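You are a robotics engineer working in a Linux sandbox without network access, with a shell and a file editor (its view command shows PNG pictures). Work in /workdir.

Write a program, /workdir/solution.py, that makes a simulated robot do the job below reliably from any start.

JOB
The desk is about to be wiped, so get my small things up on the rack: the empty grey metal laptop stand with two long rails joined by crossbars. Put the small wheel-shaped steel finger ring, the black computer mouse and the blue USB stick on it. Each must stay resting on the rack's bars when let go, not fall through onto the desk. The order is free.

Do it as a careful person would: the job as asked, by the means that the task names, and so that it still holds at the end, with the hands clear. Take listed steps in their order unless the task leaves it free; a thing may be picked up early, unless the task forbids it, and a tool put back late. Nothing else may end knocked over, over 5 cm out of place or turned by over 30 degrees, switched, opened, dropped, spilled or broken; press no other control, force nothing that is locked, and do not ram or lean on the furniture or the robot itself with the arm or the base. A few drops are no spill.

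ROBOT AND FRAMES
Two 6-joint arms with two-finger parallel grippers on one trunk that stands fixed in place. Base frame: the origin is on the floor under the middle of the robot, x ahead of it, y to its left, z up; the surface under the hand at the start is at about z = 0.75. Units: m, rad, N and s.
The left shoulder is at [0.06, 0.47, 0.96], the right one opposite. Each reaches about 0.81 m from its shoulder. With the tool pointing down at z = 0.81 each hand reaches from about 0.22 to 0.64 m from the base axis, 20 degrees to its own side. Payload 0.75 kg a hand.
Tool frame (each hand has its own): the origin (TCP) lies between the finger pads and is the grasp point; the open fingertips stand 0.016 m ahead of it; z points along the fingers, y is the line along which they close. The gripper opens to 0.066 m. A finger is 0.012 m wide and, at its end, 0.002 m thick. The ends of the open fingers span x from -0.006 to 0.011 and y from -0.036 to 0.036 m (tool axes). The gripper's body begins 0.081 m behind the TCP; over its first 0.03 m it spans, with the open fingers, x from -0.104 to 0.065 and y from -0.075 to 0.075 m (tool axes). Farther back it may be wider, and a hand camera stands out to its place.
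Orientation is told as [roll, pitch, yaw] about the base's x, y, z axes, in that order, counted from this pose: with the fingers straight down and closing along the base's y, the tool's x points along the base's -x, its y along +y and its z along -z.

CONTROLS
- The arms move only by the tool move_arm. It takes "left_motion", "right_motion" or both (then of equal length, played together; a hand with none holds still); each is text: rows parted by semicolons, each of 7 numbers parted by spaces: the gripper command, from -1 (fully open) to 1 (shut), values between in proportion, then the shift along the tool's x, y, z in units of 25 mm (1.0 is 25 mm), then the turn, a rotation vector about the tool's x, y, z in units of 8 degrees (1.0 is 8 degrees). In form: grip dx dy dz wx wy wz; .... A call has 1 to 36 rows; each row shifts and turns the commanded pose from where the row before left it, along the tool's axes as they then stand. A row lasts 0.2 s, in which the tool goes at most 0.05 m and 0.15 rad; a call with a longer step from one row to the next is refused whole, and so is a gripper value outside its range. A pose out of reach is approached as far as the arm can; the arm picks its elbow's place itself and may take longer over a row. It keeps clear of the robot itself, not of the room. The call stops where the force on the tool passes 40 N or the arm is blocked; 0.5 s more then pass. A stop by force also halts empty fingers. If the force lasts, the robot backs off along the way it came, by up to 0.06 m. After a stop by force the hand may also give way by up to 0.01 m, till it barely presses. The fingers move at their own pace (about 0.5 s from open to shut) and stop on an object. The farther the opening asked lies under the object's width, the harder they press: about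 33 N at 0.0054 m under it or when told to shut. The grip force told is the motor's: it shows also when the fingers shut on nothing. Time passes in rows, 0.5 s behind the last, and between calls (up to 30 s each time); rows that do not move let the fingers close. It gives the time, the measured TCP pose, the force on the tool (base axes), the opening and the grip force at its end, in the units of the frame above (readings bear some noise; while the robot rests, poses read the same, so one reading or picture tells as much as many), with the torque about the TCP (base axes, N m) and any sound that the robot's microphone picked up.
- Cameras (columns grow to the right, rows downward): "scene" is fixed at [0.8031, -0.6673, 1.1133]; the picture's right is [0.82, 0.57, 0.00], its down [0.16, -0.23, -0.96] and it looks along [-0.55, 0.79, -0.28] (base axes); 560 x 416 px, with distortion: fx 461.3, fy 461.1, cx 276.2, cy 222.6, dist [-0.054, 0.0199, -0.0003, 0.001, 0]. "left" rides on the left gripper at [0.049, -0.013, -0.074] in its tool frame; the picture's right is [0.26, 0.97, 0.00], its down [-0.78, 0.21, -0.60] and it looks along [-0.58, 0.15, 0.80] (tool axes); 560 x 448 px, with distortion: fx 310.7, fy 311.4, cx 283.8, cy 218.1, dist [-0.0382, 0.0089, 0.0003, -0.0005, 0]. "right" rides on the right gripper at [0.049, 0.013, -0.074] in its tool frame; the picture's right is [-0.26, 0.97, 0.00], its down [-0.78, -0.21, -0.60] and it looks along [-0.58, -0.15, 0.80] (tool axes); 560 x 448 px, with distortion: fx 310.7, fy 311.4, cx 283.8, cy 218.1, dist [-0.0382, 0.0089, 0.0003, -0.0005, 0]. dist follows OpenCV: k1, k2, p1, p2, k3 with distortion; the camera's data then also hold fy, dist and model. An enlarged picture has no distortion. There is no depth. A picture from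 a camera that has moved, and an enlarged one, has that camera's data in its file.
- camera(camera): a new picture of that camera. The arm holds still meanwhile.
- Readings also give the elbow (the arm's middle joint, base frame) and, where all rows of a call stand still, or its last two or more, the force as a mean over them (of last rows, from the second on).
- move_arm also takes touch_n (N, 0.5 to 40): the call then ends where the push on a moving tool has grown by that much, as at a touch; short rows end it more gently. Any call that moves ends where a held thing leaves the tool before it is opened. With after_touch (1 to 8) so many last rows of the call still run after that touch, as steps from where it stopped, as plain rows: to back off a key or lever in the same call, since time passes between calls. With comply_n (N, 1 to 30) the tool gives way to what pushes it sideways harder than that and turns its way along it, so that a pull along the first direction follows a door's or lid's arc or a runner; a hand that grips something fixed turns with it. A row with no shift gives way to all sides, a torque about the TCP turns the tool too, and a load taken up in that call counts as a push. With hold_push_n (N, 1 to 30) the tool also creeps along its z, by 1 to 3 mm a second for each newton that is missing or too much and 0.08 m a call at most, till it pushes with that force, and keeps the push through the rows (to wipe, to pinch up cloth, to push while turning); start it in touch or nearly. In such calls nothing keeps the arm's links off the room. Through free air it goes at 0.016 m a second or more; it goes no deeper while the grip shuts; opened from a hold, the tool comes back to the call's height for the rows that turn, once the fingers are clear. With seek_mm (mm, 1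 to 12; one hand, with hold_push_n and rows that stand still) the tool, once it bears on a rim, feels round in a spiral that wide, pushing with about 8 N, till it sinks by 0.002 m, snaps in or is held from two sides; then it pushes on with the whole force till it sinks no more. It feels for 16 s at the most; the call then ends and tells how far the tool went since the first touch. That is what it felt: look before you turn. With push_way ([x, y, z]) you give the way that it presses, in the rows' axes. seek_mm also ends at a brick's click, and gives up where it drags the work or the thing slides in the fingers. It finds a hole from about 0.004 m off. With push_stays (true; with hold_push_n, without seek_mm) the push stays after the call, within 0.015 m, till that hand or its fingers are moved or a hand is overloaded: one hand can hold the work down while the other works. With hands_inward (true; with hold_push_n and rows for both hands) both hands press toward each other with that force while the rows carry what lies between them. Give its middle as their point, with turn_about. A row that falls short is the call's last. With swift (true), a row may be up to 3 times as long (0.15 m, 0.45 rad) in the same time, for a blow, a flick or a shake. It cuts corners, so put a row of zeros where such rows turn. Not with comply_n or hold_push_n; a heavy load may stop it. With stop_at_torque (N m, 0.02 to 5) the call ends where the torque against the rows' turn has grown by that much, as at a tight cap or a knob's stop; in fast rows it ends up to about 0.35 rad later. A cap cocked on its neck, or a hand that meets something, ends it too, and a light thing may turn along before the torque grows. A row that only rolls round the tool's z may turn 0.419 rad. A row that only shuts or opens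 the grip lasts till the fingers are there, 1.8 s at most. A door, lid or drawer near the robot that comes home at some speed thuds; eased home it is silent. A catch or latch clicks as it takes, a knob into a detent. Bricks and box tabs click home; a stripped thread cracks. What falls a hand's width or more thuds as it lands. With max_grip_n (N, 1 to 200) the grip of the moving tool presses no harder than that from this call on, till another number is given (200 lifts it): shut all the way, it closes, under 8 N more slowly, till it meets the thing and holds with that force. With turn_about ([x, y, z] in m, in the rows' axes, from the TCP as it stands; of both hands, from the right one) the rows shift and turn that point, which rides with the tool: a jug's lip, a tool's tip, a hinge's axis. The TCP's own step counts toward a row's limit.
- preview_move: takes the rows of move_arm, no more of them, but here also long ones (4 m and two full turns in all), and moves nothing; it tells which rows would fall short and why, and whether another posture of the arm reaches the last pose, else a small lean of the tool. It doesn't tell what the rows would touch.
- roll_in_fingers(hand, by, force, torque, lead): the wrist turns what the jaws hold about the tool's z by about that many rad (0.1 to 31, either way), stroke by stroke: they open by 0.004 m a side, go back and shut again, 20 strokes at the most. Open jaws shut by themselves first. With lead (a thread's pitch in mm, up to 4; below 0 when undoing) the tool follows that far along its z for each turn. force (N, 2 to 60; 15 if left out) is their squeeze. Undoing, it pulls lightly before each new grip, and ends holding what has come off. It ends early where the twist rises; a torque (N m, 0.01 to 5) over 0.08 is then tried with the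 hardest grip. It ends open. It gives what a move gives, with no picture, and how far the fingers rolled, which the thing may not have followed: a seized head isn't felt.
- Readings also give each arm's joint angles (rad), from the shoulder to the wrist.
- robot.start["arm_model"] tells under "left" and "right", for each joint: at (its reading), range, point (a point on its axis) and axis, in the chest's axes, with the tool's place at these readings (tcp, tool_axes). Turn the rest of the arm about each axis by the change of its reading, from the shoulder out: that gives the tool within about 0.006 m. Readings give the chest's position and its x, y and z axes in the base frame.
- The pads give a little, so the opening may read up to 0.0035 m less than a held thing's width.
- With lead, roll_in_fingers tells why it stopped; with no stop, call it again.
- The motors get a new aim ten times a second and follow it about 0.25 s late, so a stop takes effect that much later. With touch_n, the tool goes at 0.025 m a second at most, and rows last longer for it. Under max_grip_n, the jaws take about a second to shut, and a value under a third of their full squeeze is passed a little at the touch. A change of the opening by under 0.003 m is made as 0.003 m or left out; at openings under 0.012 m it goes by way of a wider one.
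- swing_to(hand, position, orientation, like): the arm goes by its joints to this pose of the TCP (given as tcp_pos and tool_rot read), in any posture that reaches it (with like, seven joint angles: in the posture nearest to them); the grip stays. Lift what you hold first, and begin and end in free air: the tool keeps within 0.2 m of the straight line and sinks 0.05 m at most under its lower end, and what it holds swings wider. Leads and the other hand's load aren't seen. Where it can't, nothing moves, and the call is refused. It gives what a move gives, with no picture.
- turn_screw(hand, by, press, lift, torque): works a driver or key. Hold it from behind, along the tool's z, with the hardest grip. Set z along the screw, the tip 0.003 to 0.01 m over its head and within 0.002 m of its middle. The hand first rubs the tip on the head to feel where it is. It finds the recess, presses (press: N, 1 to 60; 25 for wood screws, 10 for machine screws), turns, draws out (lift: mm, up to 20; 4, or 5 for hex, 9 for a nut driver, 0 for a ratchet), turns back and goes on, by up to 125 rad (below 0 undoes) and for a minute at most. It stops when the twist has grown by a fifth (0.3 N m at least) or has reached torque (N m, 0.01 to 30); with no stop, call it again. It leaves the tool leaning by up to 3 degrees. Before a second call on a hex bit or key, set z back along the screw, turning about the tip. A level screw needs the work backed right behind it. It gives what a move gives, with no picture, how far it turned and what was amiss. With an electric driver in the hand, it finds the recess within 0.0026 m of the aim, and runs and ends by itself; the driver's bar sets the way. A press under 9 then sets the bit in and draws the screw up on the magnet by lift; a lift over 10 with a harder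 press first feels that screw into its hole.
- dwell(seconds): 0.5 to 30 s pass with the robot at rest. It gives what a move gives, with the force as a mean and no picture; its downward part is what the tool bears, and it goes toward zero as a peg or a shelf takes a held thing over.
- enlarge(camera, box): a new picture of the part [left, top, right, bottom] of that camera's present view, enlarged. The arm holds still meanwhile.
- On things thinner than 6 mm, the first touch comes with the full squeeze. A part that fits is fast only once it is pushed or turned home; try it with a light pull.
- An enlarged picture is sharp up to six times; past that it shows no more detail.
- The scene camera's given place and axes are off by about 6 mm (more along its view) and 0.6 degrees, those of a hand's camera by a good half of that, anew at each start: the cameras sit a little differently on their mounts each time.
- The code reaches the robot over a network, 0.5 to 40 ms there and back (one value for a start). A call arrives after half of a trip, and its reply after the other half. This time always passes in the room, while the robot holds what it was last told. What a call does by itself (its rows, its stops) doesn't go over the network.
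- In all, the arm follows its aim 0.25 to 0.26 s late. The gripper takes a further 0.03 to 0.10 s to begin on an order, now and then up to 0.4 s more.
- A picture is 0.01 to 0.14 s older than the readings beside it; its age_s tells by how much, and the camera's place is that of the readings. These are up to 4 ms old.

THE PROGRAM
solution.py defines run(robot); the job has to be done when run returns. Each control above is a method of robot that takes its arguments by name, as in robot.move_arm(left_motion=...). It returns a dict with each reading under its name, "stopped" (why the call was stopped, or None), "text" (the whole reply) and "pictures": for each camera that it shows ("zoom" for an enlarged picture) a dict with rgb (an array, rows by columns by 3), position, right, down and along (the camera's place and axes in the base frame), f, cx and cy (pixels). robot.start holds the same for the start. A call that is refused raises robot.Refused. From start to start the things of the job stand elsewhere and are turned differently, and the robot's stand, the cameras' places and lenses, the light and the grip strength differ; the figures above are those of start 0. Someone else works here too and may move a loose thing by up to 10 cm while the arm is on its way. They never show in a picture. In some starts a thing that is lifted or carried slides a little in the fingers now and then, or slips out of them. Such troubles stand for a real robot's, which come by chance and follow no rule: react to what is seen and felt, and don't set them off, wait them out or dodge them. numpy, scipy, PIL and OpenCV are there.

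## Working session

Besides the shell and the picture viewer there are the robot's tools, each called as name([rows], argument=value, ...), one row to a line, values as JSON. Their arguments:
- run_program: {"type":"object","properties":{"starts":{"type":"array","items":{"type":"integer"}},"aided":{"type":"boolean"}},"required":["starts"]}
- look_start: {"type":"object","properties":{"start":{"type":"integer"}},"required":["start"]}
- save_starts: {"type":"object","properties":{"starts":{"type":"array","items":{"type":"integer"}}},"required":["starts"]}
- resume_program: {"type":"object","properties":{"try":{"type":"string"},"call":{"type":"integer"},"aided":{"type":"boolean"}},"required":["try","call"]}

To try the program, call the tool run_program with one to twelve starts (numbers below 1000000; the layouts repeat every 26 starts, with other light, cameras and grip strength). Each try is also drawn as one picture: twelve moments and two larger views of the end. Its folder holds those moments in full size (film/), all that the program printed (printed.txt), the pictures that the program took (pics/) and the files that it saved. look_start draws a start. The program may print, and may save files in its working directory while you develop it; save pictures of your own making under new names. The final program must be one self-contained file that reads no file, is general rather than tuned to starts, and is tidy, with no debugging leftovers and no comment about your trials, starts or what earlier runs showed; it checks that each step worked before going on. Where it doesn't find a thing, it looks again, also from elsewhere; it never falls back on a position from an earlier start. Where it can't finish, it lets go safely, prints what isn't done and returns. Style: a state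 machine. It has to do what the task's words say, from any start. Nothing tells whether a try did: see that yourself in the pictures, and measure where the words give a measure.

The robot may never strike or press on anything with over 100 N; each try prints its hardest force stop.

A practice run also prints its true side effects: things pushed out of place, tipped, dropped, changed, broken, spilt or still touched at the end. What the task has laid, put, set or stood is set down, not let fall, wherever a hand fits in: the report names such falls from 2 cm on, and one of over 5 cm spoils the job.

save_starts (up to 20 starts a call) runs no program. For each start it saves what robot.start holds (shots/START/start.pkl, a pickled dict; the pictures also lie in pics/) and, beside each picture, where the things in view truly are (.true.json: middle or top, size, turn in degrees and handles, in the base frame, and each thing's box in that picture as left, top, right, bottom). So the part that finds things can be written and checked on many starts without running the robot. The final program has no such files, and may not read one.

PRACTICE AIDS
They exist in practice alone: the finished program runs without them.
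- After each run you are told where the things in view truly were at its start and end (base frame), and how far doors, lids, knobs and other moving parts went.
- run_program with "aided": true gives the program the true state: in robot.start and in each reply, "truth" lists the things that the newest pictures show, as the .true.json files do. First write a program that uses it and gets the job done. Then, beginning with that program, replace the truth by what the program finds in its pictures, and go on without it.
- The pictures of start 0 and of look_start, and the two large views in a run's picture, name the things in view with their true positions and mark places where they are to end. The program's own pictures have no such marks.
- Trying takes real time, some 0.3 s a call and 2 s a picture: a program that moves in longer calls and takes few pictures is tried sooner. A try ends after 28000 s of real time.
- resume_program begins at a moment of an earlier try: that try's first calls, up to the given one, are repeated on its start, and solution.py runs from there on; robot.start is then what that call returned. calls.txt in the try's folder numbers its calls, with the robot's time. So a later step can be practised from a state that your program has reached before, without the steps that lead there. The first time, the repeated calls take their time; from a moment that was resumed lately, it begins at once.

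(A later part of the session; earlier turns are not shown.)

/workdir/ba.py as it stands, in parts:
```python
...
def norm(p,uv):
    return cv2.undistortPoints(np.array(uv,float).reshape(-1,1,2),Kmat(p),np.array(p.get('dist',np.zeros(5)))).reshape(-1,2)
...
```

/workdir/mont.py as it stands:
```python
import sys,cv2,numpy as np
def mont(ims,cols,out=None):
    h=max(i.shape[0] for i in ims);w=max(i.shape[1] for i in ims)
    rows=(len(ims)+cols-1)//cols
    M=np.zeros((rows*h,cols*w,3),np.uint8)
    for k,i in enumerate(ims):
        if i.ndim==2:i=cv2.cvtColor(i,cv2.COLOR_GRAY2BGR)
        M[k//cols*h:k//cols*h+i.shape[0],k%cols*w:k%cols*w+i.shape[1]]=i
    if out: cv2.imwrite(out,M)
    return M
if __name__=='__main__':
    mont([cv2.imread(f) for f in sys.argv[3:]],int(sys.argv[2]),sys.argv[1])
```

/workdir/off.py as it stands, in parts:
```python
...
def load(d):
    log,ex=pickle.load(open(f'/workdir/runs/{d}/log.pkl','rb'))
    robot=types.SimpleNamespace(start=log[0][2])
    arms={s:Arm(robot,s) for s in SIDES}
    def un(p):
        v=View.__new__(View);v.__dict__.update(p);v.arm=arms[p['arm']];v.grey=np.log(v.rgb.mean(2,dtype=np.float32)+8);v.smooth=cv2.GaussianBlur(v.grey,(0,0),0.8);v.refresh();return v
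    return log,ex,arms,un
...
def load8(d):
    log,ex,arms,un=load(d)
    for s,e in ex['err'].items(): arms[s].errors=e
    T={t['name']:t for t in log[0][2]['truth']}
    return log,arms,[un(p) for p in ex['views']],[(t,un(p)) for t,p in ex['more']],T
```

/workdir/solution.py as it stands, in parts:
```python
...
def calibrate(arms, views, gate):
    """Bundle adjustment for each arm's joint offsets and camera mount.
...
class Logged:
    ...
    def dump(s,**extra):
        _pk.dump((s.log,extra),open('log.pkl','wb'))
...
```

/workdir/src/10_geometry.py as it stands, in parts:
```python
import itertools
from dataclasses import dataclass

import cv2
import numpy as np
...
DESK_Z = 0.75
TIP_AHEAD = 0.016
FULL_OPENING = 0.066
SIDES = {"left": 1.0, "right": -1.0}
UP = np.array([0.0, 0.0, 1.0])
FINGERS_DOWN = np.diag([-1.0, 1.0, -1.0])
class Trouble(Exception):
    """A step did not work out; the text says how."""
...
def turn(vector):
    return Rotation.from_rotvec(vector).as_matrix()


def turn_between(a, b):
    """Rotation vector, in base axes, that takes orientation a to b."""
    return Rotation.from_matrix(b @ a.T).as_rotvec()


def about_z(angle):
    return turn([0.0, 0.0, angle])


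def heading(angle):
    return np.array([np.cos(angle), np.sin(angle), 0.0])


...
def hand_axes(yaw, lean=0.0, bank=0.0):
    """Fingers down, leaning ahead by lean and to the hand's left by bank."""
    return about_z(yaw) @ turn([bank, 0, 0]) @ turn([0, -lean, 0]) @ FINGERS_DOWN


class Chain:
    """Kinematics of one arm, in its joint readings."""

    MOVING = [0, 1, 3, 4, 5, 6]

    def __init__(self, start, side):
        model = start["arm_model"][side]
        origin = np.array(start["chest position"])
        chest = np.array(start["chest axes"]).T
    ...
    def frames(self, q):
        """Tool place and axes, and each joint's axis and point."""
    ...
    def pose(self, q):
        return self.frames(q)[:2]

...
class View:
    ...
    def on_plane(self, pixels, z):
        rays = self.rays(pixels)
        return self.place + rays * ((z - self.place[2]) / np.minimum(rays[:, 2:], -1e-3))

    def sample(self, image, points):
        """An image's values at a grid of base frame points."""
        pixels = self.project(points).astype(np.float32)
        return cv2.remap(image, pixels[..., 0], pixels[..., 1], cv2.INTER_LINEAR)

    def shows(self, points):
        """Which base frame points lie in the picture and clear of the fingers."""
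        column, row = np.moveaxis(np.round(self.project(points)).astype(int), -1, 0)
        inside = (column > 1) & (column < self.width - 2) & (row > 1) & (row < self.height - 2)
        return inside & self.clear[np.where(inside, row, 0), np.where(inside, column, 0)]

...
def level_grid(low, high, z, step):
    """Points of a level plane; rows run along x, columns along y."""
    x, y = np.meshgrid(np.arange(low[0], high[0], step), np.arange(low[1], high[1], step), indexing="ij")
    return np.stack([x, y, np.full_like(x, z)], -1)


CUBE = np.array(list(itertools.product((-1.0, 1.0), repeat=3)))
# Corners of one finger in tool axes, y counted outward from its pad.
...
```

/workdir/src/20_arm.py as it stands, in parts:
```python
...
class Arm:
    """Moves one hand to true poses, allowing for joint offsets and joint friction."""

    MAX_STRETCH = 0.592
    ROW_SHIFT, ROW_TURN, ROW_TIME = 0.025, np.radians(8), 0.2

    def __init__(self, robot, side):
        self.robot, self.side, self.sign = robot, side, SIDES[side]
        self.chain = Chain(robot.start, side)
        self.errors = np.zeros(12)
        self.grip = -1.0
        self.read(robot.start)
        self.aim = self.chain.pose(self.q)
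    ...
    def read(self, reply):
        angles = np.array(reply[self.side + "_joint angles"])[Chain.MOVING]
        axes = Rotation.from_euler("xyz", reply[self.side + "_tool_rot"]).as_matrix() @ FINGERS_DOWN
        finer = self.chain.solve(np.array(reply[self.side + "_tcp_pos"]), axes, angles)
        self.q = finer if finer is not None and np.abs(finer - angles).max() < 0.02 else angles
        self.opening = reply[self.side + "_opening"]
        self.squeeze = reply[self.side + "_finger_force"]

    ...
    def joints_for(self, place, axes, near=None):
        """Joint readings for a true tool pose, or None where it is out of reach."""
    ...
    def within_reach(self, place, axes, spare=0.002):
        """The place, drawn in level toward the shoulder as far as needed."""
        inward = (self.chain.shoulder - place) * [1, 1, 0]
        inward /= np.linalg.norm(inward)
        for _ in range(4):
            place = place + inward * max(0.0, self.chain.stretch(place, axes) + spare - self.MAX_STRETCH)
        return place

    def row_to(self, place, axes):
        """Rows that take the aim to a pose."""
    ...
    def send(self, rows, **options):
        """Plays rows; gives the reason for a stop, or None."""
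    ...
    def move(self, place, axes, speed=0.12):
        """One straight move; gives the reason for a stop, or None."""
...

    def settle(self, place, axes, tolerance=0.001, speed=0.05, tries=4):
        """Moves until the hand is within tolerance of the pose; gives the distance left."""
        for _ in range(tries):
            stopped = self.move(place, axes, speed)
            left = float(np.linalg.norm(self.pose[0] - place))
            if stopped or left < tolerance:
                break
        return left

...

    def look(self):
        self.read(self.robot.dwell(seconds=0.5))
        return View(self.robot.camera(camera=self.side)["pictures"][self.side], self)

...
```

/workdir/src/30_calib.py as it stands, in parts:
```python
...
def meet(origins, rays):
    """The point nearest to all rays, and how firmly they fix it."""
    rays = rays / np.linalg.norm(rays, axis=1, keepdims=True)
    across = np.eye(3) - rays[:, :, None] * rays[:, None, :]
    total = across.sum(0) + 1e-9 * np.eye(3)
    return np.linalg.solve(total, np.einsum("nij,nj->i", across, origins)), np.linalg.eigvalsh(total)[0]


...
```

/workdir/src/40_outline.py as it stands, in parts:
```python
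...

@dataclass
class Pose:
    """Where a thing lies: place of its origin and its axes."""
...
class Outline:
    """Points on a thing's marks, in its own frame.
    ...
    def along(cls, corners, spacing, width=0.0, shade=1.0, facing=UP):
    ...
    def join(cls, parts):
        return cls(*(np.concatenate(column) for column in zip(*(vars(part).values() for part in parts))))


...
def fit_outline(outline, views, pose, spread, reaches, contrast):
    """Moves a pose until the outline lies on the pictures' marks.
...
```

View /workdir/v/a.png

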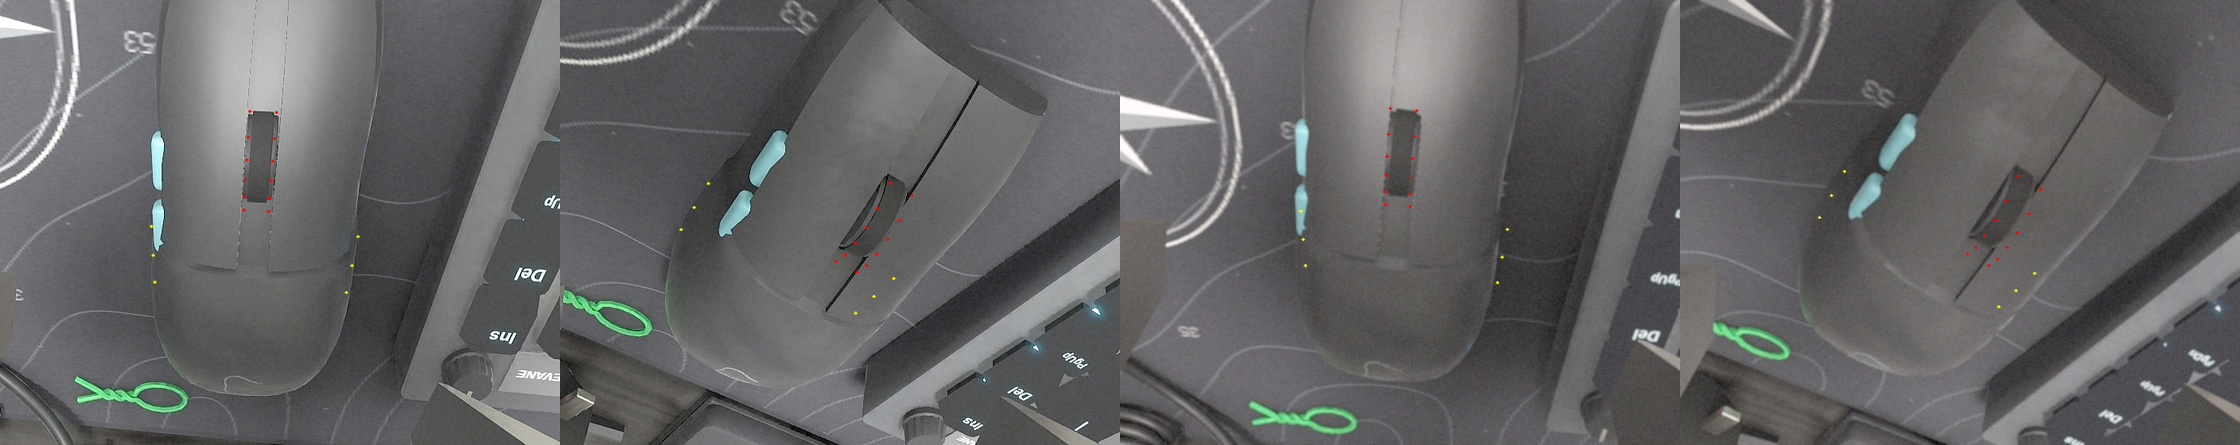

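```bash
cd /workdir; python - <<'EOF'
import re
g=open('src/10_geometry.py').read()
o=open('src/40_outline.py').read()
i=o.index("@dataclass\nclass Pose:");j=o.index("@dataclass\nclass Outline")
o=o[:i]+o[j:]
open('src/40_outline.py','w').write(o)
pose='''class Pose(NamedTuple):
    """Where a thing or a hand is: the place of its origin, and its axes as columns."""
    place: np.ndarray
    axes: np.ndarray

    @classmethod
    def level(cls, x, y, z, yaw):
        return cls(np.array([x, y, z], float), about_z(yaw))

    @property
    def yaw(self):
        return float(np.arctan2(self.axes[1, 0], self.axes[0, 0]))

    @property
    def tilt(self):
        return float(np.arccos(np.clip(self.axes[2, 2], -1, 1)))

    @property
    def inverse(self):
        return Pose(-self.axes.T @ self.place, self.axes.T)

    def __matmul__(self, other):
        return Pose(self.world(other.place), self.axes @ other.axes)

    def shifted(self, shift):
        return Pose(self.place + shift, self.axes)

    def at_height(self, z):
        return self.shifted((z - self.place[2]) * UP)

    def world(self, points):
        return np.asarray(points, float) @ self.axes.T + self.place

    def local(self, points):
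        return (np.asarray(points, float) - self.place) @ self.axes


class Box(NamedTuple):
    """A block between two corners, in the frame of a pose."""
    pose: Pose
    low: tuple
    high: tuple

    def points(self, spacing):
        """Points all through the block, its corners among them."""
        lines = [np.linspace(a, b, 2 + int((b - a) / spacing)) for a, b in zip(self.low, self.high)]
        return self.pose.world(list(itertools.product(*lines)))

    def distances(self, points):
        local = self.pose.local(points)
        return np.linalg.norm(np.maximum(np.maximum(self.low - local, local - self.high), 0), axis=-1)


'''
g=g.replace("class Chain:",pose+"class Chain:").replace("from dataclasses import dataclass\n","from dataclasses import dataclass\nfrom typing import NamedTuple\n")
g=g.replace("        return self.frames(q)[:2]","        return Pose(*self.frames(q)[:2])")
open('src/10_geometry.py','w').write(g)
EOF
cat > src/50_things.py <<'EOF'


# ---------------------------------------------------------------- the things of the job

DESK_LOW, DESK_HIGH = np.array([0.19, -0.60]), np.array([0.85, 0.60])


def desk_patch(view, z, step, reach=0.33):
    """A level grid over the part of the desk that a camera sees from near by."""
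    border = np.array([(x, y) for x in (0, view.width) for y in (0, view.height)], float)
    corners = view.on_plane(border, z)[:, :2]
    low = np.max([view.place[:2] - reach, corners.min(0) - 0.01, DESK_LOW], 0)
    high = np.min([view.place[:2] + reach, corners.max(0) + 0.01, DESK_HIGH], 0)
    return level_grid(low, np.maximum(high, low + 20 * step), z, step)


def colours(view, grid):
    return np.moveaxis(view.sample(view.rgb, grid).astype(float), -1, 0)


def blobs(mask, grid, seen):
    """Grid points of each patch of a mask, and whether the patch is wholly in view."""
    labels = cv2.connectedComponents((mask & seen).astype(np.uint8))[1]
    rim = ~ndimage.binary_erosion(seen, iterations=2)
    for label, box in enumerate(ndimage.find_objects(labels), 1):
        inside = labels[box] == label
        if inside.sum() > 10:
            yield grid[box][inside], not np.any(inside & rim[box])


def long_way(points):
    """Heading of the longest extent of points, and their length and width."""
    sizes, ways = np.linalg.eigh(np.cov(points[:, :2].T))
    return float(np.arctan2(ways[1, 1], ways[0, 1])), *np.sqrt(12 * np.maximum(sizes[::-1], 0))


def ranked(sightings, gap):
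    """Merges scored poses that lie within gap of each other; gives them, the best first."""
    groups = []
    for score, pose in sorted(sightings, key=lambda sighting: -sighting[0]):
        near = [group for group in groups if np.linalg.norm((group[1].place - pose.place)[:2]) < gap]
        if near:
            near[0][0] += score / 2
        else:
            groups.append([score, pose])
    return [pose for _, pose in sorted(groups, key=lambda group: -group[0])]


class Rack:
    """The laptop stand. Its frame lies in the rails' tops, x running up the rails from the lips."""

    RAIL_Y, RAIL_HALF, LOW_END, HIGH_END = 0.0724, 0.013, -0.106, 0.1085
    BARS_X, BAR_HALF, BAR_Z = (-0.003, 0.077), 0.0075, -0.0024
    HEIGHT, SLOPE = 0.017, 0.06

    def __init__(self):
        self.pose = None
        inner, parts = self.RAIL_Y - self.RAIL_HALF, []
        for y in (-self.RAIL_Y, self.RAIL_Y):
            right, left, low, high = y - self.RAIL_HALF, y + self.RAIL_HALF, self.LOW_END + 0.012, self.HIGH_END
            corners = [(low, right, 0), (high, right, 0), (high, left, 0), (low, left, 0)]
            parts += [Outline.along(corners[k:k + 2], 0.005) for k in range(3)]
        for x in self.BARS_X:
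            low, high = x - self.BAR_HALF, x + self.BAR_HALF
            parts.append(Outline.along([(high, -inner, self.BAR_Z), (high, inner, self.BAR_Z)], 0.005))
            parts.append(Outline.along([(low, inner, self.BAR_Z), (low, -inner, self.BAR_Z)], 0.005))
        self.outline = Outline.join(parts)

    def rails(self):
        return [Box(self.pose, (self.LOW_END, y - self.RAIL_HALF, -0.03), (self.HIGH_END, y + self.RAIL_HALF, 0))
                for y in (-self.RAIL_Y, self.RAIL_Y)]

    def crossbars(self):
        return [Box(self.pose, (x - self.BAR_HALF, -self.RAIL_Y, -0.03), (x + self.BAR_HALF, self.RAIL_Y, self.BAR_Z))
                for x in self.BARS_X]

    def lips(self):
        return [Box(self.pose, (self.LOW_END - 0.004, y - 0.023, -0.02), (self.LOW_END + 0.006, y + 0.023, 0.025))
                for y in (-self.RAIL_Y, self.RAIL_Y)]

    def support(self, pose, sole):
        """How far the middle of a sole lies inside the bars under it, and whether a rail is among them."""
        points = pose.world(sole)
        points = points - np.outer(self.pose.local(points)[:, 2] + 0.01, self.pose.axes[:, 2])
        on_rail, on_bar = (np.min([box.distances(points) for box in boxes], 0) == 0
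                           for boxes in (self.rails(), self.crossbars()))
        borne = (1000 * sole[on_rail | on_bar, :2]).astype(np.float32)
        if len(borne) < 3:
            return -1.0, False
        return cv2.pointPolygonTest(cv2.convexHull(borne), (0.0, 0.0), True) / 1000, bool(on_rail.any())

    def guess(self, views):
        """The pose at which the bars' edges best match the edges seen from above."""
        step, half = 0.0025, 60
        grid = level_grid((0.1, -0.5), (0.8, 0.5), DESK_Z + self.HEIGHT, step)
        edges, weight = np.zeros((2, *grid.shape[:2]), np.float32), 0.5
        for view in views:
            seen = view.shows(grid) & (np.linalg.norm(grid - view.place, axis=2) < 0.5)
            seen = ndimage.binary_erosion(seen, iterations=3)
            slope = np.array(np.gradient(cv2.GaussianBlur(view.sample(view.smooth, grid), (0, 0), 1.0)))
            edges += seen * slope / np.hypot(np.hypot(*slope), 0.05)
            weight = weight + seen
        edges = (edges / weight).astype(np.float32)
        options = []
        for yaw in np.radians(np.arange(-180, 180, 3)):
            cells = np.round(self.outline.points @ about_z(yaw).T / step).astype(int) + half
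            inward = np.cross(UP, self.outline.ways @ about_z(yaw).T)
            match = 0
            for k in (0, 1):
                stamp = np.zeros((2 * half + 1, 2 * half + 1), np.float32)
                np.add.at(stamp, (cells[:, 0], cells[:, 1]), inward[:, k])
                match = match + cv2.matchTemplate(edges[k], stamp, cv2.TM_CCORR)
            row, column = np.unravel_index(match.argmax(), match.shape)
            options.append((match[row, column], yaw, grid[row + half, column + half]))
        _, yaw, place = max(options, key=lambda option: option[0])
        return Pose(place, about_z(yaw) @ turn([0, -self.SLOPE, 0]))

    def fit(self, views, pose):
        """The pose fitted to the pictures, the share of visible edges found, and their number."""
        lean = 0.01 if len(views) > 3 else 0.0005
        return fit_outline(self.outline, views, pose, [0.01, 0.01, lean / 4, lean, lean, 0.05],
                           (0.007, 0.004, 0.002), 0.1)


class Thing:
    """A thing to go on the rack. Its frame lies in the middle of its underside.

    Each kind tells its SIZE, where (GRIP_POINT), how wide (OPENING) and how hard (SQUEEZE)
    it is gripped, how far the fingertips stay over its underside (TIP_GAP), and the hand's
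    headings (YAWS) and sideways tilts (BANKS) that suit it."""

    BANKS = (0.0,)
    FIRM_MARGIN = 0.005

    def __init__(self):
        self.pose = None
        self.placed = False
        self.failures = 0

    def box(self, pose):
        length, width, height = self.SIZE
        return Box(pose, (-length / 2, -width / 2, 0.0), (length / 2, width / 2, height))

    def sole(self):
        """Points of the flat of the underside."""
        half = np.array(self.SOLE) / 2
        points = np.array([(x, y, 0) for x in np.linspace(-1, 1, 41) for y in np.linspace(-1, 1, 21)])
        return points[np.sum(np.abs(points) ** self.SQUARENESS, 1) <= 1] * np.r_[half, 0]

    def hold(self, yaw, lean, bank):
        """The hand's pose in the thing's frame."""
        axes = hand_axes(yaw, lean, bank)
        dip = TIP_HALF * abs(axes[2, 0]) + self.OPENING / 2 * abs(axes[2, 1])
        beyond = (self.GRIP_POINT[2] - self.TIP_GAP - dip) / -axes[2, 2]
        return Pose(self.GRIP_POINT - axes @ (TIP - beyond * UP), axes)

    def goals(self, rack):
        """Resting poses in the rack's frame, each with its drawback: by default, along a rail."""
        return [(Pose.level(x, y, 0.0, yaw), ((x + 0.045) / 0.1) ** 2)
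                for x in np.arange(-0.06, 0.08, 0.015) for y in (-rack.RAIL_Y, rack.RAIL_Y) for yaw in self.YAWS]


class Ring(Thing):
    name = "ring"
    SIZE, SOLE, SQUARENESS = (0.0216, 0.0216, 0.008), (0.0216, 0.0216), 2
    GRIP_POINT, TIP_GAP, OPENING, SQUEEZE = np.array([0.0, 0.0, 0.005]), 0.0015, 0.04, 15
    YAWS = np.radians(np.arange(0, 360, 30))
    RADIUS, WALL = 0.00995, 0.0017

    def __init__(self):
        super().__init__()
        rim = [self.RADIUS * heading(angle) + self.SIZE[2] * UP for angle in np.linspace(0, 2 * np.pi, 49)]
        self.outline = Outline.along(rim, 0.0013, self.WALL)

    def guesses(self, views, z):
        """Places where a bright circle of the ring's size shows, the clearest first."""
        step, found = 0.0007, []
        for view in views:
            grid = desk_patch(view, z + self.SIZE[2], step, 0.25)
            grey, seen = view.sample(view.grey, grid), view.shows(grid)
            ridge = np.tanh((cv2.GaussianBlur(grey, (0, 0), 0.9) - cv2.GaussianBlur(grey, (0, 0), 3.0)) / 0.1) * seen
            ridge, rounds = np.pad(ridge, 20), []
            for radius in (self.RADIUS, 0.4 * self.RADIUS):
                shifts = [20 + np.round(radius / step * heading(angle)[:2]).astype(int)
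                          for angle in np.arange(24) * np.pi / 12]
                rounds.append(np.array([ridge[i:i + len(grey), j:j + grey.shape[1]] for i, j in shifts]))
            arcs = rounds[0].reshape(8, 3, *grey.shape).mean(1)
            score = (arcs.mean(0) + arcs.min(0)) / 2 - np.abs(rounds[1]).mean(0) / 2
            peaks = (score > 0.4) & (score == ndimage.maximum_filter(score, 15))
            found += [(score[i, j], Pose.level(*grid[i, j, :2], z, 0.0)) for i, j in np.argwhere(peaks)]
        return ranked(found, 0.006)

    def fit(self, views, pose, rise):
        """The pose as the pictures bear it out, or None; rise is how far its height may be off."""
        pose, share, visible = fit_outline(self.outline, views, pose, [0.01, 0.01, rise, 1e-4, 1e-4, 1e-4],
                                           (0.004, 0.002, 0.001), 0.08)
        note("ring fit", pose.place, share, visible)
        return pose if share > 0.75 and visible > 30 else None


class Stick(Thing):
    """Its x runs toward the plug."""

    name = "USB stick"
    SIZE, SOLE, SQUARENESS = (0.058, 0.018, 0.009), (0.05, 0.016), 8
    GRIP_POINT, TIP_GAP, OPENING, SQUEEZE = np.array([-0.003, 0.0, 0.005]), 0.0015, 0.038, 15
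    YAWS = (0.0, np.pi)
    BODY_LENGTH, BODY_MIDDLE = 0.045, np.array([-0.0075, 0.0, 0.0045])

    def sightings(self, view, z):
        """Poses of the blue patches of the body's size in one picture."""
        step, width = 0.0007, self.SIZE[1]
        grid = desk_patch(view, z + self.BODY_MIDDLE[2], step)
        red, green, blue = colours(view, grid)
        mask = ndimage.binary_fill_holes((blue - red > 0.22 * blue + 6) & (blue - green > 0.08 * blue))
        for points, whole in blobs(mask, grid, view.shows(grid)):
            yaw, long, wide = long_way(points)
            if (whole and 0.8 < long / self.BODY_LENGTH < 1.25 and 0.8 < wide / width < 1.55
                    and len(points) * step ** 2 > 0.8 * long * wide):
                middle = points.mean(0)
                beyond = np.linspace(0.004, 0.01, 5)[:, None] + long / 2
                shine = view.sample(view.smooth, middle + np.array([beyond, -beyond]) * heading(yaw)).mean(1)
                axes = about_z(yaw + np.pi * (shine[1] > shine[0]))
                yield Pose(middle - axes @ self.BODY_MIDDLE, axes)

    def guesses(self, views, z):
        return ranked([(1 / np.linalg.norm(view.place - pose.place), pose)
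                       for view in views for pose in self.sightings(view, z)], 0.02)

    def fit(self, views, pose, rise):
        """The pose as the pictures bear it out, or None; rise is how far its height may be off."""
        seen = [(view, found) for view in views for found in self.sightings(view, pose.place[2])
                if np.linalg.norm(found.place - pose.place) < 0.025]
        if len(seen) < len(views):
            return None
        origins = np.array([view.place for view, _ in seen])
        middles = np.array([found.world(self.BODY_MIDDLE) for _, found in seen])
        middle, firmness = meet(origins, middles - origins)
        if firmness < 0.02 or rise < 0.001:
            middle = middles.mean(0)
        axes = seen[-1][1].axes
        axes = axes @ about_z(np.pi) if axes[:, 0] @ pose.axes[:, 0] < -0.9 else axes
        note("stick fit", middle, firmness)
        return Pose(middle - axes @ self.BODY_MIDDLE, axes)


class Mouse(Thing):
    """Its x runs toward the buttons."""

    name = "mouse"
    SIZE, SOLE, SQUARENESS = (0.123, 0.062, 0.038), (0.11, 0.054), 3
    GRIP_POINT, TIP_GAP, OPENING, SQUEEZE = np.array([-0.018, 0.0, 0.009]), 0.0025, FULL_OPENING, 20
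    YAWS, BANKS = (0.0, np.pi), np.radians([-10, -5, 0, 5, 10])
    FIRM_MARGIN = 0.008
    SIDE_BUTTONS = np.array([[8.9, 26.3, 22.9], [24.4, 26.2, 19.0]]) / 1000
    LOGO = np.array([
        [-43.6, -44.9, -46.7, -46.3, -44.0, -41.0, -39.0, -36.9, -34.4, -32.4, -32.4, -33.9, -35.2],
        [-3.8, -1.7, 0.8, 4.1, 5.7, 5.4, 5.4, 5.7, 5.4, 3.4, 1.0, -1.2, -2.9],
        [31.9, 31.1, 30.2, 30.5, 31.4, 32.9, 34.0, 34.8, 35.6, 36.7, 37.1, 36.5, 36.1]]).T / 1000
    SEAM = np.array([
        [4.7] * 7,
        [-22.8, -17.2, -9.4, -0.4, 8.4, 15.4, 21.5],
        [29.3, 33.9, 36.4, 33.9, 36.6, 34.7, 31.1]]).T / 1000
    WHEEL = np.array([[25, 0, 32.5], [29, 0, 32.0], [33, 0, 30.5], [37, 0, 28.0]]) / 1000
    GAPS = (np.array([[8, 3.6, 35.1], [19, 3.6, 32.0]]) / 1000,
            np.array([[42, 3.6, 22.3], [50, 3.6, 18.5], [57, 3.6, 14.4]]) / 1000)

    def __init__(self):
        super().__init__()
        parts = [Outline.along(self.LOGO, 0.001, 0.0006, 1, (-0.45, 0, 0.89)),
                 Outline.along(self.SEAM, 0.002, 0.001, -1, (0.1, 0, 0.99)),
                 Outline.along(self.WHEEL, 0.001, 0.006, -1, (0.6, 0, 0.6))]
        parts += [Outline.along(button + np.outer([-1, 1], [0.005, 0, -0.0012]), 0.001, 0.003, 1, (0, 0.6, 0.8))
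                  for button in self.SIDE_BUTTONS]
        parts += [Outline.along(gap * [1, side, 1], 0.002, 0.0007, -1, (0, -0.99 * side, 0.14))
                  for gap in self.GAPS for side in (-1, 1)]
        self.outline = Outline.join(parts)

    def guesses(self, views, z):
        """Poses that put the side buttons on a cyan streak, those that best match the other marks first."""
        streaks, buttons = [], self.SIDE_BUTTONS.mean(0)
        for view in views:
            grid = desk_patch(view, z + buttons[2], 0.0007)
            red, green, blue = colours(view, grid)
            cyan = (np.minimum(green, blue) - red > 0.2 * green + 3) & (np.abs(blue - green) < 0.2 * green)
            for points, _ in blobs(ndimage.binary_dilation(cyan, iterations=5), grid, view.shows(grid)):
                yaw, length, width = long_way(points)
                if 0.025 < length < 0.05 and width < 0.019:
                    streaks.append((length - width, points.mean(0), yaw))
        found = []
        for _, middle, yaw in sorted(streaks, key=lambda streak: -streak[0])[:8]:
            near = [view for view in views if np.linalg.norm(view.place - middle) < 0.42]
            for axes in (about_z(yaw), about_z(yaw + np.pi)):
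                pose, share, _ = fit_outline(self.outline, near, Pose(middle - axes @ buttons, axes),
                                             [0.01, 0.01, 0.002, 1e-4, 1e-4, 0.2], (0.006, 0.004, 0.002), 0.04)
                found.append((share ** 4, pose))
        return ranked(found, 0.02)

    def fit(self, views, pose, rise):
        """The pose as the pictures bear it out, or None; rise is how far its height may be off."""
        pose, share, visible = fit_outline(self.outline, views, pose, [0.01, 0.01, rise, 5 * rise, 5 * rise, 0.1],
                                           (0.004, 0.002, 0.001), 0.04)
        note("mouse fit", pose.place, np.degrees([pose.yaw, pose.tilt]), share, visible)
        return pose if share > 0.6 and visible > 30 else None

    def goals(self, rack):
        """Resting poses across the crossbars, in the rack's frame, each with its drawback."""
        goals, sole = [], self.sole()
        for x, y, slant in itertools.product((0.027, 0.037, 0.047), np.linspace(-0.06, 0.06, 9), np.linspace(-0.6, 0.6, 7)):
            margin, on_rail = rack.support(rack.pose @ Pose.level(x, y, 0.0, slant), sole)
            if margin > 0.016:
                drawback = (max(0.0, 0.027 - margin) / 0.005) ** 2 + on_rail + slant ** 2 + (y / 0.06) ** 2
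                drawback += ((x - 0.037) / 0.015) ** 2
                goals += [(Pose.level(x, y, 0.0 if on_rail else rack.BAR_Z, slant + yaw), drawback) for yaw in self.YAWS]
        return goals
EOF
cat > src/60_plan.py <<'EOF'


# ---------------------------------------------------------------- choosing poses for the hands

BASE = Pose.level(0, 0, 0, 0)
SHELF = Box(BASE, (-0.5, -1.0, 0.0), (0.195, 1.0, 0.84))
DESK_CLUTTER = Box(BASE, (0.0, -1.0, 0.0), (1.2, 1.0, DESK_Z + 0.025))
HAND_BODY = np.vstack([Box(BASE, (-0.104, -0.04, -0.083), (0.065, 0.04, -0.081)).points(0.02),
                       Box(BASE, (-0.04, -0.075, -0.083), (0.04, 0.075, -0.081)).points(0.02),
                       Box(BASE, (0.035, -0.03, -0.062), (0.068, 0.03, -0.06)).points(0.02)])
LEANS = np.radians(np.arange(-20, 41, 5))
SIGHT = np.array([-0.025, 0.0, 0.115])


class Transfer(NamedTuple):
    """Which arm moves a thing, its hand's pose in the thing's frame and the thing's goal in the rack's."""
    arm: Arm
    hold: Pose
    goal: Pose


def hand_points(opening):
    """Points on the outside of the hand, in tool axes."""
    back = np.arange(0.0, 0.077, 0.005)
    fingers = [np.c_[TIP[0] + x * (TIP_HALF + 0.16 * back),
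                     y * (opening / 2 + out * (0.003 + np.minimum(0.6 * back, 0.037))), TIP[2] - back]
               for x in (-1, 0, 1) for y in (-1, 1) for out in (0, 1)]
    return np.vstack([*fingers, HAND_BODY])


def crowding(points, boxes):
    """A cost that grows as points come near to boxes."""
    return sum((max(0.0, 0.014 - box.distances(points).min()) / 0.002) ** 2 for box in boxes)


def strain(arm, hand):
    """A cost that grows as the arm has to stretch or twist; infinite beyond its reach."""
    stretch, twist = arm.chain.stretch(*hand), abs(np.arctan2(-hand.axes[0, 1], hand.axes[1, 1]))
    if stretch > arm.MAX_STRETCH - 0.003 or twist > 1.9:
        return np.inf
    return (max(0.0, stretch - 0.565) / 0.015) ** 2 + (twist / 1.5) ** 2


def plan_transfer(arms, thing, rack, others):
    """The least awkward way to take a thing and set it on the rack; others are boxes to keep clear of."""
    goals = [(goal, rack.pose @ goal, drawback) for goal, drawback in thing.goals(rack)]
    hand, body = hand_points(thing.OPENING), thing.box(BASE).points(0.012)
    near_goal = [SHELF, *rack.lips(), *others]
    options = []
    for arm, yaw, lean, bank in itertools.product(arms, thing.YAWS, LEANS, thing.BANKS):
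        hold = thing.hold(yaw, lean, bank)
        pick = thing.pose @ hold
        cost = strain(arm, pick) + (lean / 0.35) ** 2 + (bank / 0.14) ** 2
        if np.isfinite(cost) and arm.joints_for(*pick, arm.chain.zero) is not None:
            cost += crowding(pick.world(hand), near_goal + rack.rails() + rack.crossbars())
            cost += crowding(pick.world(HAND_BODY), [DESK_CLUTTER]) / 10
            options += [(cost + drawback + strain(arm, resting @ hold), resting, Transfer(arm, hold, goal))
                        for goal, resting, drawback in goals]
    best, least = None, np.inf
    for cost, resting, transfer in sorted(options, key=lambda option: option[0]):
        if cost >= least:
            break
        place = resting @ transfer.hold
        cost += crowding(np.vstack([place.world(hand), resting.world(body)]), near_goal)
        if cost < least and transfer.arm.joints_for(*place, transfer.arm.chain.zero) is not None:
            best, least = transfer, cost
    if best is None:
        raise Trouble(f"no hand can take the {thing.name} from where it lies to the rack")
    note("plan", thing.name, best.arm.side, round(least, 1), "goal", best.goal.place, round(np.degrees(best.goal.yaw)),
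         "pick rpy", np.degrees(Rotation.from_matrix((thing.pose @ best.hold).axes @ FINGERS_DOWN).as_euler("xyz")).round())
    return best


def plan_lookouts(arms, target):
    """An arm, and two poses from which its camera sees the target from different sides."""
    options = []
    for arm, yaw, lean, bank in itertools.product(arms, (-0.5, 0.0, 0.5), np.arange(-0.5, 0.75, 0.1), np.arange(-0.3, 0.31, 0.1)):
        axes = hand_axes(yaw, lean, bank)
        hand = Pose(target - axes @ SIGHT, axes)
        hand = hand.at_height(max(hand.place[2], Arm.CRUISE))
        eye = hand.world([0.049, 0.0, -0.074])
        cost = strain(arm, hand) + np.sum(((eye - target)[:2] / 0.08) ** 2) + (bank / 0.4) ** 2
        if np.isfinite(cost):
            options.append((cost + crowding(hand.world(HAND_BODY), [SHELF]), arm, hand, eye))
    chosen = []
    for _ in range(2):
        options.sort(key=lambda option: option[0])
        reachable = (option for option in options if option[1].joints_for(*option[2], option[1].chain.zero) is not None)
        best = next(reachable, None)
        if best is None:
            raise Trouble(f"no camera can be brought over {np.round(target, 2)}")
        chosen.append(best[2])
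        options = [(cost + (max(0.0, 0.09 - np.linalg.norm(eye - best[3])) / 0.02) ** 2, arm, hand, eye)
                   for cost, arm, hand, eye in options if arm is best[1]]
    return best[1], chosen
EOF
python - <<'EOF'
g=open('/workdir/src/10_geometry.py').read()
g=g.replace("TIP_AHEAD = 0.016\n","")
g=g.replace("CUBE = np.array(","# The middle of the fingertips in tool axes, and half their width.\nTIP, TIP_HALF = np.array([0.0025, 0.0, 0.016]), 0.006\nCUBE = np.array(")
open('/workdir/src/10_geometry.py','w').write(g)
a=open('/workdir/src/20_arm.py').read()
a=a.replace("    MAX_STRETCH = 0.592\n","    MAX_STRETCH, CRUISE = 0.595, 0.86\n")
open('/workdir/src/20_arm.py','w').write(a)
EOF
cat >> off.py <<'EOF'
def note(*a): print(*[np.round(x,4) if isinstance(x,(np.ndarray,float)) else x for x in a])
def truths(s):
    import json
    Tr={}
    for f in glob.glob(f'/workdir/shots/{s}/pics/*.true.json'):
        j=json.load(open(f));j=j if isinstance(j,list) else j.get('things',j)
        for t in j: Tr[t['name']]=t
    return Tr
EOF
cat > t.py <<'EOF'
from off import *
log,arms,views,more,T=load8('008_start7');arms=list(arms.values())
for a in arms:a.errors=np.zeros(12)
for s in (0,2,4,7,9,11,19,21,22):
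    T=truths(s);r=Rack();t=T['laptop stand'];r.pose=Pose(np.r_[t['centre'][:2],0.767],about_z(np.radians(t['yaw']+90))@turn([0,-.06,0]))
    print('==',s,t['centre'])
    others=[]
    for th,nm,dy,z in((Mouse(),'computer mouse',90,.753),(Stick(),'usb stick',0,.75),(Ring(),'steel finger ring',0,.75)):
        if nm not in T: continue
        th.pose=Pose.level(*T[nm]['centre'][:2],z,np.radians(T[nm]['yaw']+dy));t0=time.time()
        tr=plan_transfer(arms,th,r,others);t1=time.time();others.append(th.box(r.pose@tr.goal));a,L=plan_lookouts(arms,th.pose.place)
        print('      ',round(t1-t0,1),round(time.time()-t1,1),[round(tr.arm.chain.stretch(*p),3) for p in(th.pose@tr.hold,r.pose@tr.goal@tr.hold)],a.side,[np.degrees(Rotation.from_matrix(l.axes@FINGERS_DOWN).as_euler('xyz')).round().tolist() for l in L])
EOF
python t.py
```

```text
== 0 [0.364, 0.031, 0.766]
plan mouse left 1.4 goal [ 0.037   0.     -0.0024] 0 pick rpy [ -5. -15.  18.]
       0.4 0.0 [0.569, 0.487] left [[-12.0, -6.0, 1.0], [-6.0, -11.0, 30.0]]
plan USB stick right 1.7 goal [-0.045  -0.0724  0.    ] 180 pick rpy [ -0. -10.  26.]
       0.1 0.1 [0.347, 0.5] right [[0.0, 23.0, 0.0], [0.0, 0.0, 0.0]]
plan ring left 0.1 goal [-0.06    0.0724  0.    ] -90 pick rpy [-0.  5. -4.]
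       0.8 0.1 [0.299, 0.45] left [[0.0, 23.0, 0.0], [0.0, 0.0, 0.0]]
== 2 [0.423, 0.094, 0.766]
plan mouse left 2.6 goal [ 0.037   0.     -0.0024] 180 pick rpy [  0. -30.   2.]
       0.3 0.0 [0.568, 0.488] left [[-6.0, -11.0, 1.0], [0.0, -23.0, 29.0]]
plan USB stick right 1.1 goal [-0.045  -0.0724  0.    ] 0 pick rpy [ 0. -5. 87.]
       0.2 0.1 [0.392, 0.567] right [[0.0, 23.0, 0.0], [0.0, 0.0, 0.0]]
plan ring left 0.1 goal [-0.06    0.0724  0.    ] 120 pick rpy [ 0.  0. 14.]
       1.0 0.1 [0.421, 0.423] left [[0.0, 23.0, 0.0], [0.0, 0.0, 0.0]]
== 4 [0.381, -0.02, 0.766]
plan mouse left 2.6 goal [ 0.037   0.     -0.0024] 0 pick rpy [ -6. -25.  19.]
       0.3 0.0 [0.573, 0.53] left [[-17.0, 0.0, 29.0], [-12.0, -17.0, -25.0]]
plan USB stick right 0.1 goal [-0.045  -0.0724  0.    ] 0 pick rpy [ 0. -5. -9.]
       0.1 0.1 [0.295, 0.45] right [[0.0, 23.0, 0.0], [0.0, 0.0, 0.0]]
plan ring left 0.6 goal [-0.06    0.0724  0.    ] -60 pick rpy [-0.  5. 58.]
       1.1 0.1 [0.416, 0.497] left [[0.0, 23.0, 0.0], [0.0, 0.0, 0.0]]
== 7 [0.431, -0.02, 0.766]
plan mouse left 6.8 goal [ 0.037   0.     -0.0024] 0 pick rpy [-12. -34.  24.]
       0.1 0.0 [0.581, 0.525] left [[-6.0, -23.0, 2.0], [-12.0, -22.0, -24.0]]
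plan USB stick right 1.1 goal [-0.045  -0.0724  0.    ] 0 pick rpy [  0.  -5. -89.]
       0.1 0.1 [0.393, 0.479] right [[0.0, 23.0, 0.0], [0.0, 0.0, 0.0]]
plan ring left 0.0 goal [-0.06    0.0724  0.    ] 120 pick rpy [ 0.  0. 12.]
       1.0 0.1 [0.381, 0.515] left [[0.0, 23.0, 0.0], [0.0, 0.0, 0.0]]
== 9 [0.425, -0.111, 0.766]
plan mouse left 8.6 goal [0.037 0.045 0.   ] 169 pick rpy [-12. -34.   5.]
       0.1 0.0 [0.58, 0.567] left [[-12.0, -17.0, 4.0], [-13.0, -28.0, 35.0]]
plan USB stick right 0.8 goal [-0.045  -0.0724  0.    ] 0 pick rpy [ 0.  0. 78.]
       0.1 0.1 [0.306, 0.421] right [[0.0, 23.0, 0.0], [0.0, 0.0, 0.0]]
plan ring right 0.3 goal [-0.06    0.0724  0.    ] 0 pick rpy [  0. -10.  19.]
       1.1 0.1 [0.564, 0.501] left [[0.0, 17.0, 0.0], [0.0, -6.0, -0.0]]
== 11 [0.341, -0.045, 0.766]
plan mouse left 5.2 goal [ 0.037   0.     -0.0024] 0 pick rpy [-12. -29.  23.]
       0.2 0.0 [0.58, 0.512] left [[-6.0, -17.0, -27.0], [-18.0, -11.0, 32.0]]
plan USB stick right 0.1 goal [-0.045  -0.0724  0.    ] 0 pick rpy [  0.  -5. -11.]
       0.1 0.1 [0.334, 0.409] right [[0.0, 23.0, 0.0], [0.0, 0.0, 0.0]]
plan ring left 0.0 goal [-0.06    0.0724  0.    ] 180 pick rpy [  0.   0. -11.]
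       0.9 0.1 [0.399, 0.489] left [[0.0, 23.0, 0.0], [0.0, 0.0, 0.0]]
== 19 [0.339, 0.064, 0.766]
plan mouse left 0.3 goal [ 0.037   0.     -0.0024] 180 pick rpy [ 0.  0. -7.]
       0.7 0.1 [0.527, 0.517] left [[0.0, 17.0, 29.0], [0.0, -6.0, -29.0]]
plan USB stick right 2.3 goal [-0.045  -0.0724  0.    ] 180 pick rpy [   0.  -15. -106.]
       0.2 0.1 [0.426, 0.488] right [[0.0, 23.0, 0.0], [0.0, 0.0, 0.0]]
plan ring left 0.1 goal [-0.045   0.0724  0.    ] 150 pick rpy [0. 0. 9.]
       0.9 0.1 [0.376, 0.404] left [[0.0, 23.0, 0.0], [0.0, 0.0, 0.0]]
== 21 [0.481, -0.02, 0.766]
plan mouse left 4.5 goal [ 0.037   0.     -0.0024] 0 pick rpy [ -6. -35.  -3.]
       0.2 0.0 [0.57, 0.566] left [[0.0, -23.0, -29.0], [-18.0, -16.0, 34.0]]
plan USB stick right 0.2 goal [-0.045  -0.0724  0.    ] 0 pick rpy [ 0. -5. 29.]
       0.1 0.1 [0.413, 0.511] right [[0.0, 23.0, 0.0], [0.0, 0.0, 0.0]]
plan ring left 0.0 goal [-0.06    0.0724  0.    ] 30 pick rpy [  0.   0. -11.]
       0.8 0.1 [0.463, 0.546] left [[0.0, 23.0, 0.0], [0.0, 0.0, 0.0]]
== 22 [0.412, 0.042, 0.766]
plan mouse left 3.7 goal [ 0.037   0.     -0.0024] 0 pick rpy [ -6. -30.  20.]
       0.2 0.0 [0.577, 0.499] left [[-6.0, -17.0, 2.0], [-12.0, -22.0, -24.0]]
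plan USB stick right 0.6 goal [-0.045  -0.0724  0.    ] 180 pick rpy [  0. -15.  -1.]
       0.1 0.1 [0.453, 0.495] right [[0.0, 23.0, 0.0], [0.0, 0.0, 0.0]]
plan ring left 0.0 goal [-0.06    0.0724  0.    ] 60 pick rpy [0. 0. 8.]
       0.8 0.1 [0.437, 0.458] left [[0.0, 23.0, 0.0], [0.0, 0.0, 0.0]]
```

```bash
cd /workdir; python - <<'EOF'
a=open('/workdir/src/20_arm.py').read()
i=a.index("    def settle(self");j=a.index("    def look(self")
a=a[:i]+'''    def go(self, hand, speed=0.15):
        """One straight move that has to run to its end."""
        stopped = self.move(*hand, speed)
        if stopped:
            raise Trouble(f"the {self.side} arm stopped: {stopped}")

    def settle(self, hand, tolerance=0.001, speed=0.05, tries=4):
        """Moves until the hand is within tolerance of the pose; gives the distance left."""
        for _ in range(tries):
            self.go(hand, speed)
            left = float(np.linalg.norm(self.pose.place - hand.place))
            note("   settle", (self.pose.place - hand.place) * 1000)
            if left < tolerance:
                break
        return left

    def raised(self, hand, z):
        """The pose, at least as high as z and within reach."""
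        hand = hand.at_height(max(hand.place[2], z))
        return Pose(self.within_reach(*hand), hand.axes)

    def travel(self, hand):
        """Goes to a pose over the top of whatever lies on the desk."""
        if np.linalg.norm((hand.place - self.pose.place)[:2]) > 0.03:
            if self.pose.place[2] < self.CRUISE - 0.01:
                self.go(self.raised(self.pose, self.CRUISE))
            if np.linalg.norm(turn_between(self.pose.axes, hand.axes)) > 2.4:
                self.go(self.raised(Pose(self.pose.place, FINGERS_DOWN), self.CRUISE))
            if hand.place[2] < self.CRUISE:
                self.go(self.raised(hand, self.CRUISE))
        self.go(hand)

    def park(self):
        home = Pose(np.array([0.30, 0.38 * self.sign, 1.0]), FINGERS_DOWN)
        if np.linalg.norm(self.pose.place - home.place) > 0.03:
            self.travel(home)

    def set_opening(self, opening, **options):
        self.grip = float(np.clip(1 - 2 * opening / FULL_OPENING, -1, 1))
        return self.send(self.row_to(*self.aim) * 3, **options)

'''+a[j:]
open('/workdir/src/20_arm.py','w').write(a)
EOF
cat > src/70_job.py <<'EOF'


# ---------------------------------------------------------------- the job, as a state machine

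class State(Enum):
    SURVEY = auto()
    CHOOSE = auto()
    FIND = auto()
    APPROACH = auto()
    GRASP = auto()
    CARRY = auto()
    SET_DOWN = auto()
    VERIFY = auto()
    RECOVER = auto()
    FINISH = auto()
    END = auto()


class Job:
    MAX_FAILURES = 6
    HOVER, ABOVE = 0.065, 0.025

    def __init__(self, robot):
        self.robot = robot
        self.arms = [Arm(robot, side) for side in SIDES]
        self.rack, self.things = Rack(), [Mouse(), Stick(), Ring()]
        self.thing = self.transfer = None
        self.overview, self.latest = [], []
        self.holding = False

    def run(self):
        steps = {State.SURVEY: self.survey, State.CHOOSE: self.choose, State.FIND: self.find,
                 State.APPROACH: self.approach, State.GRASP: self.grasp, State.CARRY: self.carry,
                 State.SET_DOWN: self.set_down, State.VERIFY: self.verify, State.RECOVER: self.recover,
                 State.FINISH: self.finish}
        state = State.SURVEY
        while state is not State.END:
            note("--", state.name)
            try:
                state = steps[state]()
            except (Trouble, self.robot.Refused) as trouble:
                print(f"{state.name.lower()}: {trouble}")
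                state = {State.SURVEY: State.FINISH, State.RECOVER: State.FINISH,
                         State.FINISH: State.END}.get(state, State.RECOVER)

    # ------------------------------------------------------------ looking

    def use(self, arm):
        """Clears the desk of the other arm."""
        for other in self.arms:
            if other is not arm:
                other.park()
        return arm

    def sweep(self):
        """Pictures of the whole desk, from both hands."""
        views = []
        for arm in self.arms:
            self.use(arm).set_opening(FULL_OPENING)
            for x, y, z, yaw, lean, bank in SURVEY:
                arm.travel(Pose(np.array([x, y * arm.sign, z]), hand_axes(yaw * arm.sign, lean, bank * arm.sign)))
                views.append(arm.look())
        return views

    def close_up(self, arm, thing, pose):
        """An enlarged picture of a thing; the whole picture is kept for later searches."""
        view = arm.look()
        self.latest = [view] + self.latest[:3]
        low, high = thing.box(pose)[1:]
        zoom = arm.zoom(view, Box(pose, np.array(low) - 0.008, np.array(high) + 0.008).points(1.0)) or view
        keep(thing.name, view, zoom)
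        return zoom

    def examine(self, thing, guess):
        """The thing's pose, from two close looks at where it is thought to be, or None."""
        arm, lookouts = plan_lookouts(self.arms, guess.world(thing.SIZE[2] / 2 * UP))
        self.use(arm).set_opening(FULL_OPENING)
        views = []
        for hand in lookouts:
            arm.travel(hand)
            views.append(self.close_up(arm, thing, guess))
        return thing.fit(views, guess, 0.004)

    def search(self, thing):
        """Looks for a thing: where it was last seen, around there, then all over the desk."""
        for stage in ("overview", "latest", "sweep"):
            if stage == "sweep":
                self.overview = self.sweep()
            views = self.latest if stage == "latest" else self.overview
            for guess in thing.guesses(views, DESK_Z)[:2]:
                pose = self.examine(thing, guess)
                if pose:
                    return pose
        raise Trouble(f"the {thing.name} was not found")

    def others(self):
        return [other.box(other.pose) for other in self.things if other is not self.thing and other.pose]

    # ------------------------------------------------------------ the states

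    def survey(self):
        self.overview = self.sweep()
        self.arms[-1].park()
        for gate in (0.06, 0.02):
            sightings = calibrate(self.arms, self.overview, gate)
        note(sightings)
        if min(sightings) < 200:
            raise Trouble("the hands' cameras could not be calibrated")
        self.rack.pose, share, visible = self.rack.fit(self.overview, self.rack.guess(self.overview))
        note("rack", self.rack.pose.place, np.degrees(self.rack.pose.yaw), share, visible)
        if share < 0.5:
            raise Trouble("the rack was not found")
        return State.CHOOSE

    def choose(self):
        waiting = [thing for thing in self.things if not thing.placed and thing.failures < self.MAX_FAILURES]
        if not waiting:
            return State.FINISH
        self.thing = waiting[0]
        return State.FIND

    def find(self):
        self.thing.pose = self.search(self.thing)
        self.transfer = plan_transfer(self.arms, self.thing, self.rack, self.others())
        return State.APPROACH

    def approach(self):
        thing, (arm, hold, _) = self.thing, self.transfer
        self.use(arm).set_opening(thing.OPENING)
        pick = thing.pose @ hold
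        arm.travel(pick.shifted(-self.HOVER * pick.axes[:, 2]))
        for last in (False, True):
            pose = thing.fit([self.close_up(arm, thing, thing.pose)], thing.pose, 1e-4)
            if pose is None:
                raise Trouble(f"the {thing.name} is not where it was")
            thing.pose = pose
            if not last:
                arm.settle((pose @ hold).shifted(self.ABOVE * UP))
        return State.GRASP

    def grasp(self):
        thing, (arm, hold, _) = self.thing, self.transfer
        pick = thing.pose @ hold
        arm.go(pick.shifted(0.01 * UP), 0.03)
        if arm.settle(pick, speed=0.02, tries=3) > 0.003:
            raise Trouble(f"the fingers did not get down around the {thing.name}")
        arm.set_opening(0.0, max_grip_n=thing.SQUEEZE)
        arm.read(self.robot.dwell(seconds=0.7))
        note("closed", arm.opening, arm.squeeze, (arm.pose.place - pick.place) * 1000)
        keep("closed", arm.look())
        self.check_grip()
        self.holding = True
        return State.CARRY

    def check_grip(self):
        if abs(self.transfer.arm.opening - self.thing.SIZE[1] + 0.002) > 0.005:
            self.holding = False
            raise Trouble(f"the {self.thing.name} is not between the fingers")

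    def carry(self):
        thing, (arm, hold, goal) = self.thing, self.transfer
        height = DESK_Z + 0.045
        arm.go(thing.pose.at_height(height) @ hold, 0.05)
        self.check_grip()
        keep("lifted", arm.look())
        arm.go((self.rack.pose @ goal).at_height(height) @ hold, 0.08)
        self.check_grip()
        keep("carried", arm.look())
        note("carried", arm.opening, arm.squeeze)
        return State.SET_DOWN

    def set_down(self):
        thing, (arm, hold, goal) = self.thing, self.transfer
        place = self.rack.pose @ goal @ hold
        arm.settle(place.shifted(0.01 * UP), 0.0015, 0.04, 2)
        arm.settle(place, speed=0.02, tries=2)
        self.check_grip()
        keep("down", arm.look())
        arm.set_opening(min(thing.SIZE[1] + 0.012, FULL_OPENING))
        self.holding = False
        thing.pose = self.rack.pose @ goal
        arm.go(place.shifted(0.035 * UP), 0.04)
        return State.VERIFY

    def verify(self):
        thing = self.thing
        pose = self.examine(thing, thing.pose)
        if pose:
            local = self.rack.pose.inverse @ pose
            note("on rack", local.place * 1000, np.degrees([local.yaw, local.tilt]), self.rack.support(pose, thing.sole()))
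            thing.pose = pose
        thing.placed = True
        return State.CHOOSE

    def recover(self):
        self.thing.failures += 3
        arm = self.transfer.arm
        arm.set_opening(FULL_OPENING)
        self.holding = False
        arm.go(arm.raised(arm.pose, Arm.CRUISE), 0.05)
        return State.CHOOSE

    def finish(self):
        for arm in self.arms:
            arm.park()
        for thing in self.things:
            print(f"The {thing.name} is {'on' if thing.placed else 'NOT on'} the rack.")
        return State.END


def run(robot):
    Job(robot).run()
EOF
sed -i 's/^from typing import NamedTuple/from enum import Enum, auto\nfrom typing import NamedTuple/' src/10_geometry.py
cat > dev.py <<'EOF'

# ---- dev harness
import pickle as _pk, time as _time
class Logged:
    def __init__(s,robot):
        s._r=robot;s.start=robot.start;s.Refused=robot.Refused;s.log=[('start',{},robot.start)]
    def __getattr__(s,n):
        def f(**kw):
            r=getattr(s._r,n)(**kw);s.log.append((n,kw,{k:v for k,v in r.items() if k!='pictures'}));return r
        return f
def pack(v):
    d=dict(v.__dict__);d['arm']=v.arm.side;[d.pop(k) for k in ('grey','smooth','clear')];return d
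_notes=[];_kept=[];_R=[]
def note(*a): _notes.append(f"[{len(_R[0].log)-1}] "+' '.join(str(np.round(x,4) if isinstance(x,(np.ndarray,float)) else x) for x in a))
def keep(tag,*views): _kept.extend((f'{len(_R[0].log)-1} {tag}',v) for v in views)
_print=print
def print(*a): _print(*a);note('PRINT',*a)
def run(robot):
    np.set_printoptions(precision=4,suppress=True,linewidth=200)
    robot=Logged(robot);_R[:]=[robot];job=Job(robot)
    try: job.run()
    finally:
        open('notes.txt','w').write('\n'.join(_notes)+'\n')
        _pk.dump((robot.log,dict(views=[pack(v) for v in job.overview],more=[(t,pack(v)) for t,v in _kept],err={a.side:a.errors for a in job.arms})),open('log.pkl','wb'))
EOF
cat > build.sh <<'EOF'
cd /workdir; cat src/[1-8]*.py dev.py > solution.py; python -c "import solution"
EOF
sed -i "s/T={t\['name'\]:t for t in log\[0\]\[2\]\['truth'\]}/T={t['name']:t for t in log[0][2].get('truth',[])}/" off.py
sh build.sh
```

```text
(no output)
```

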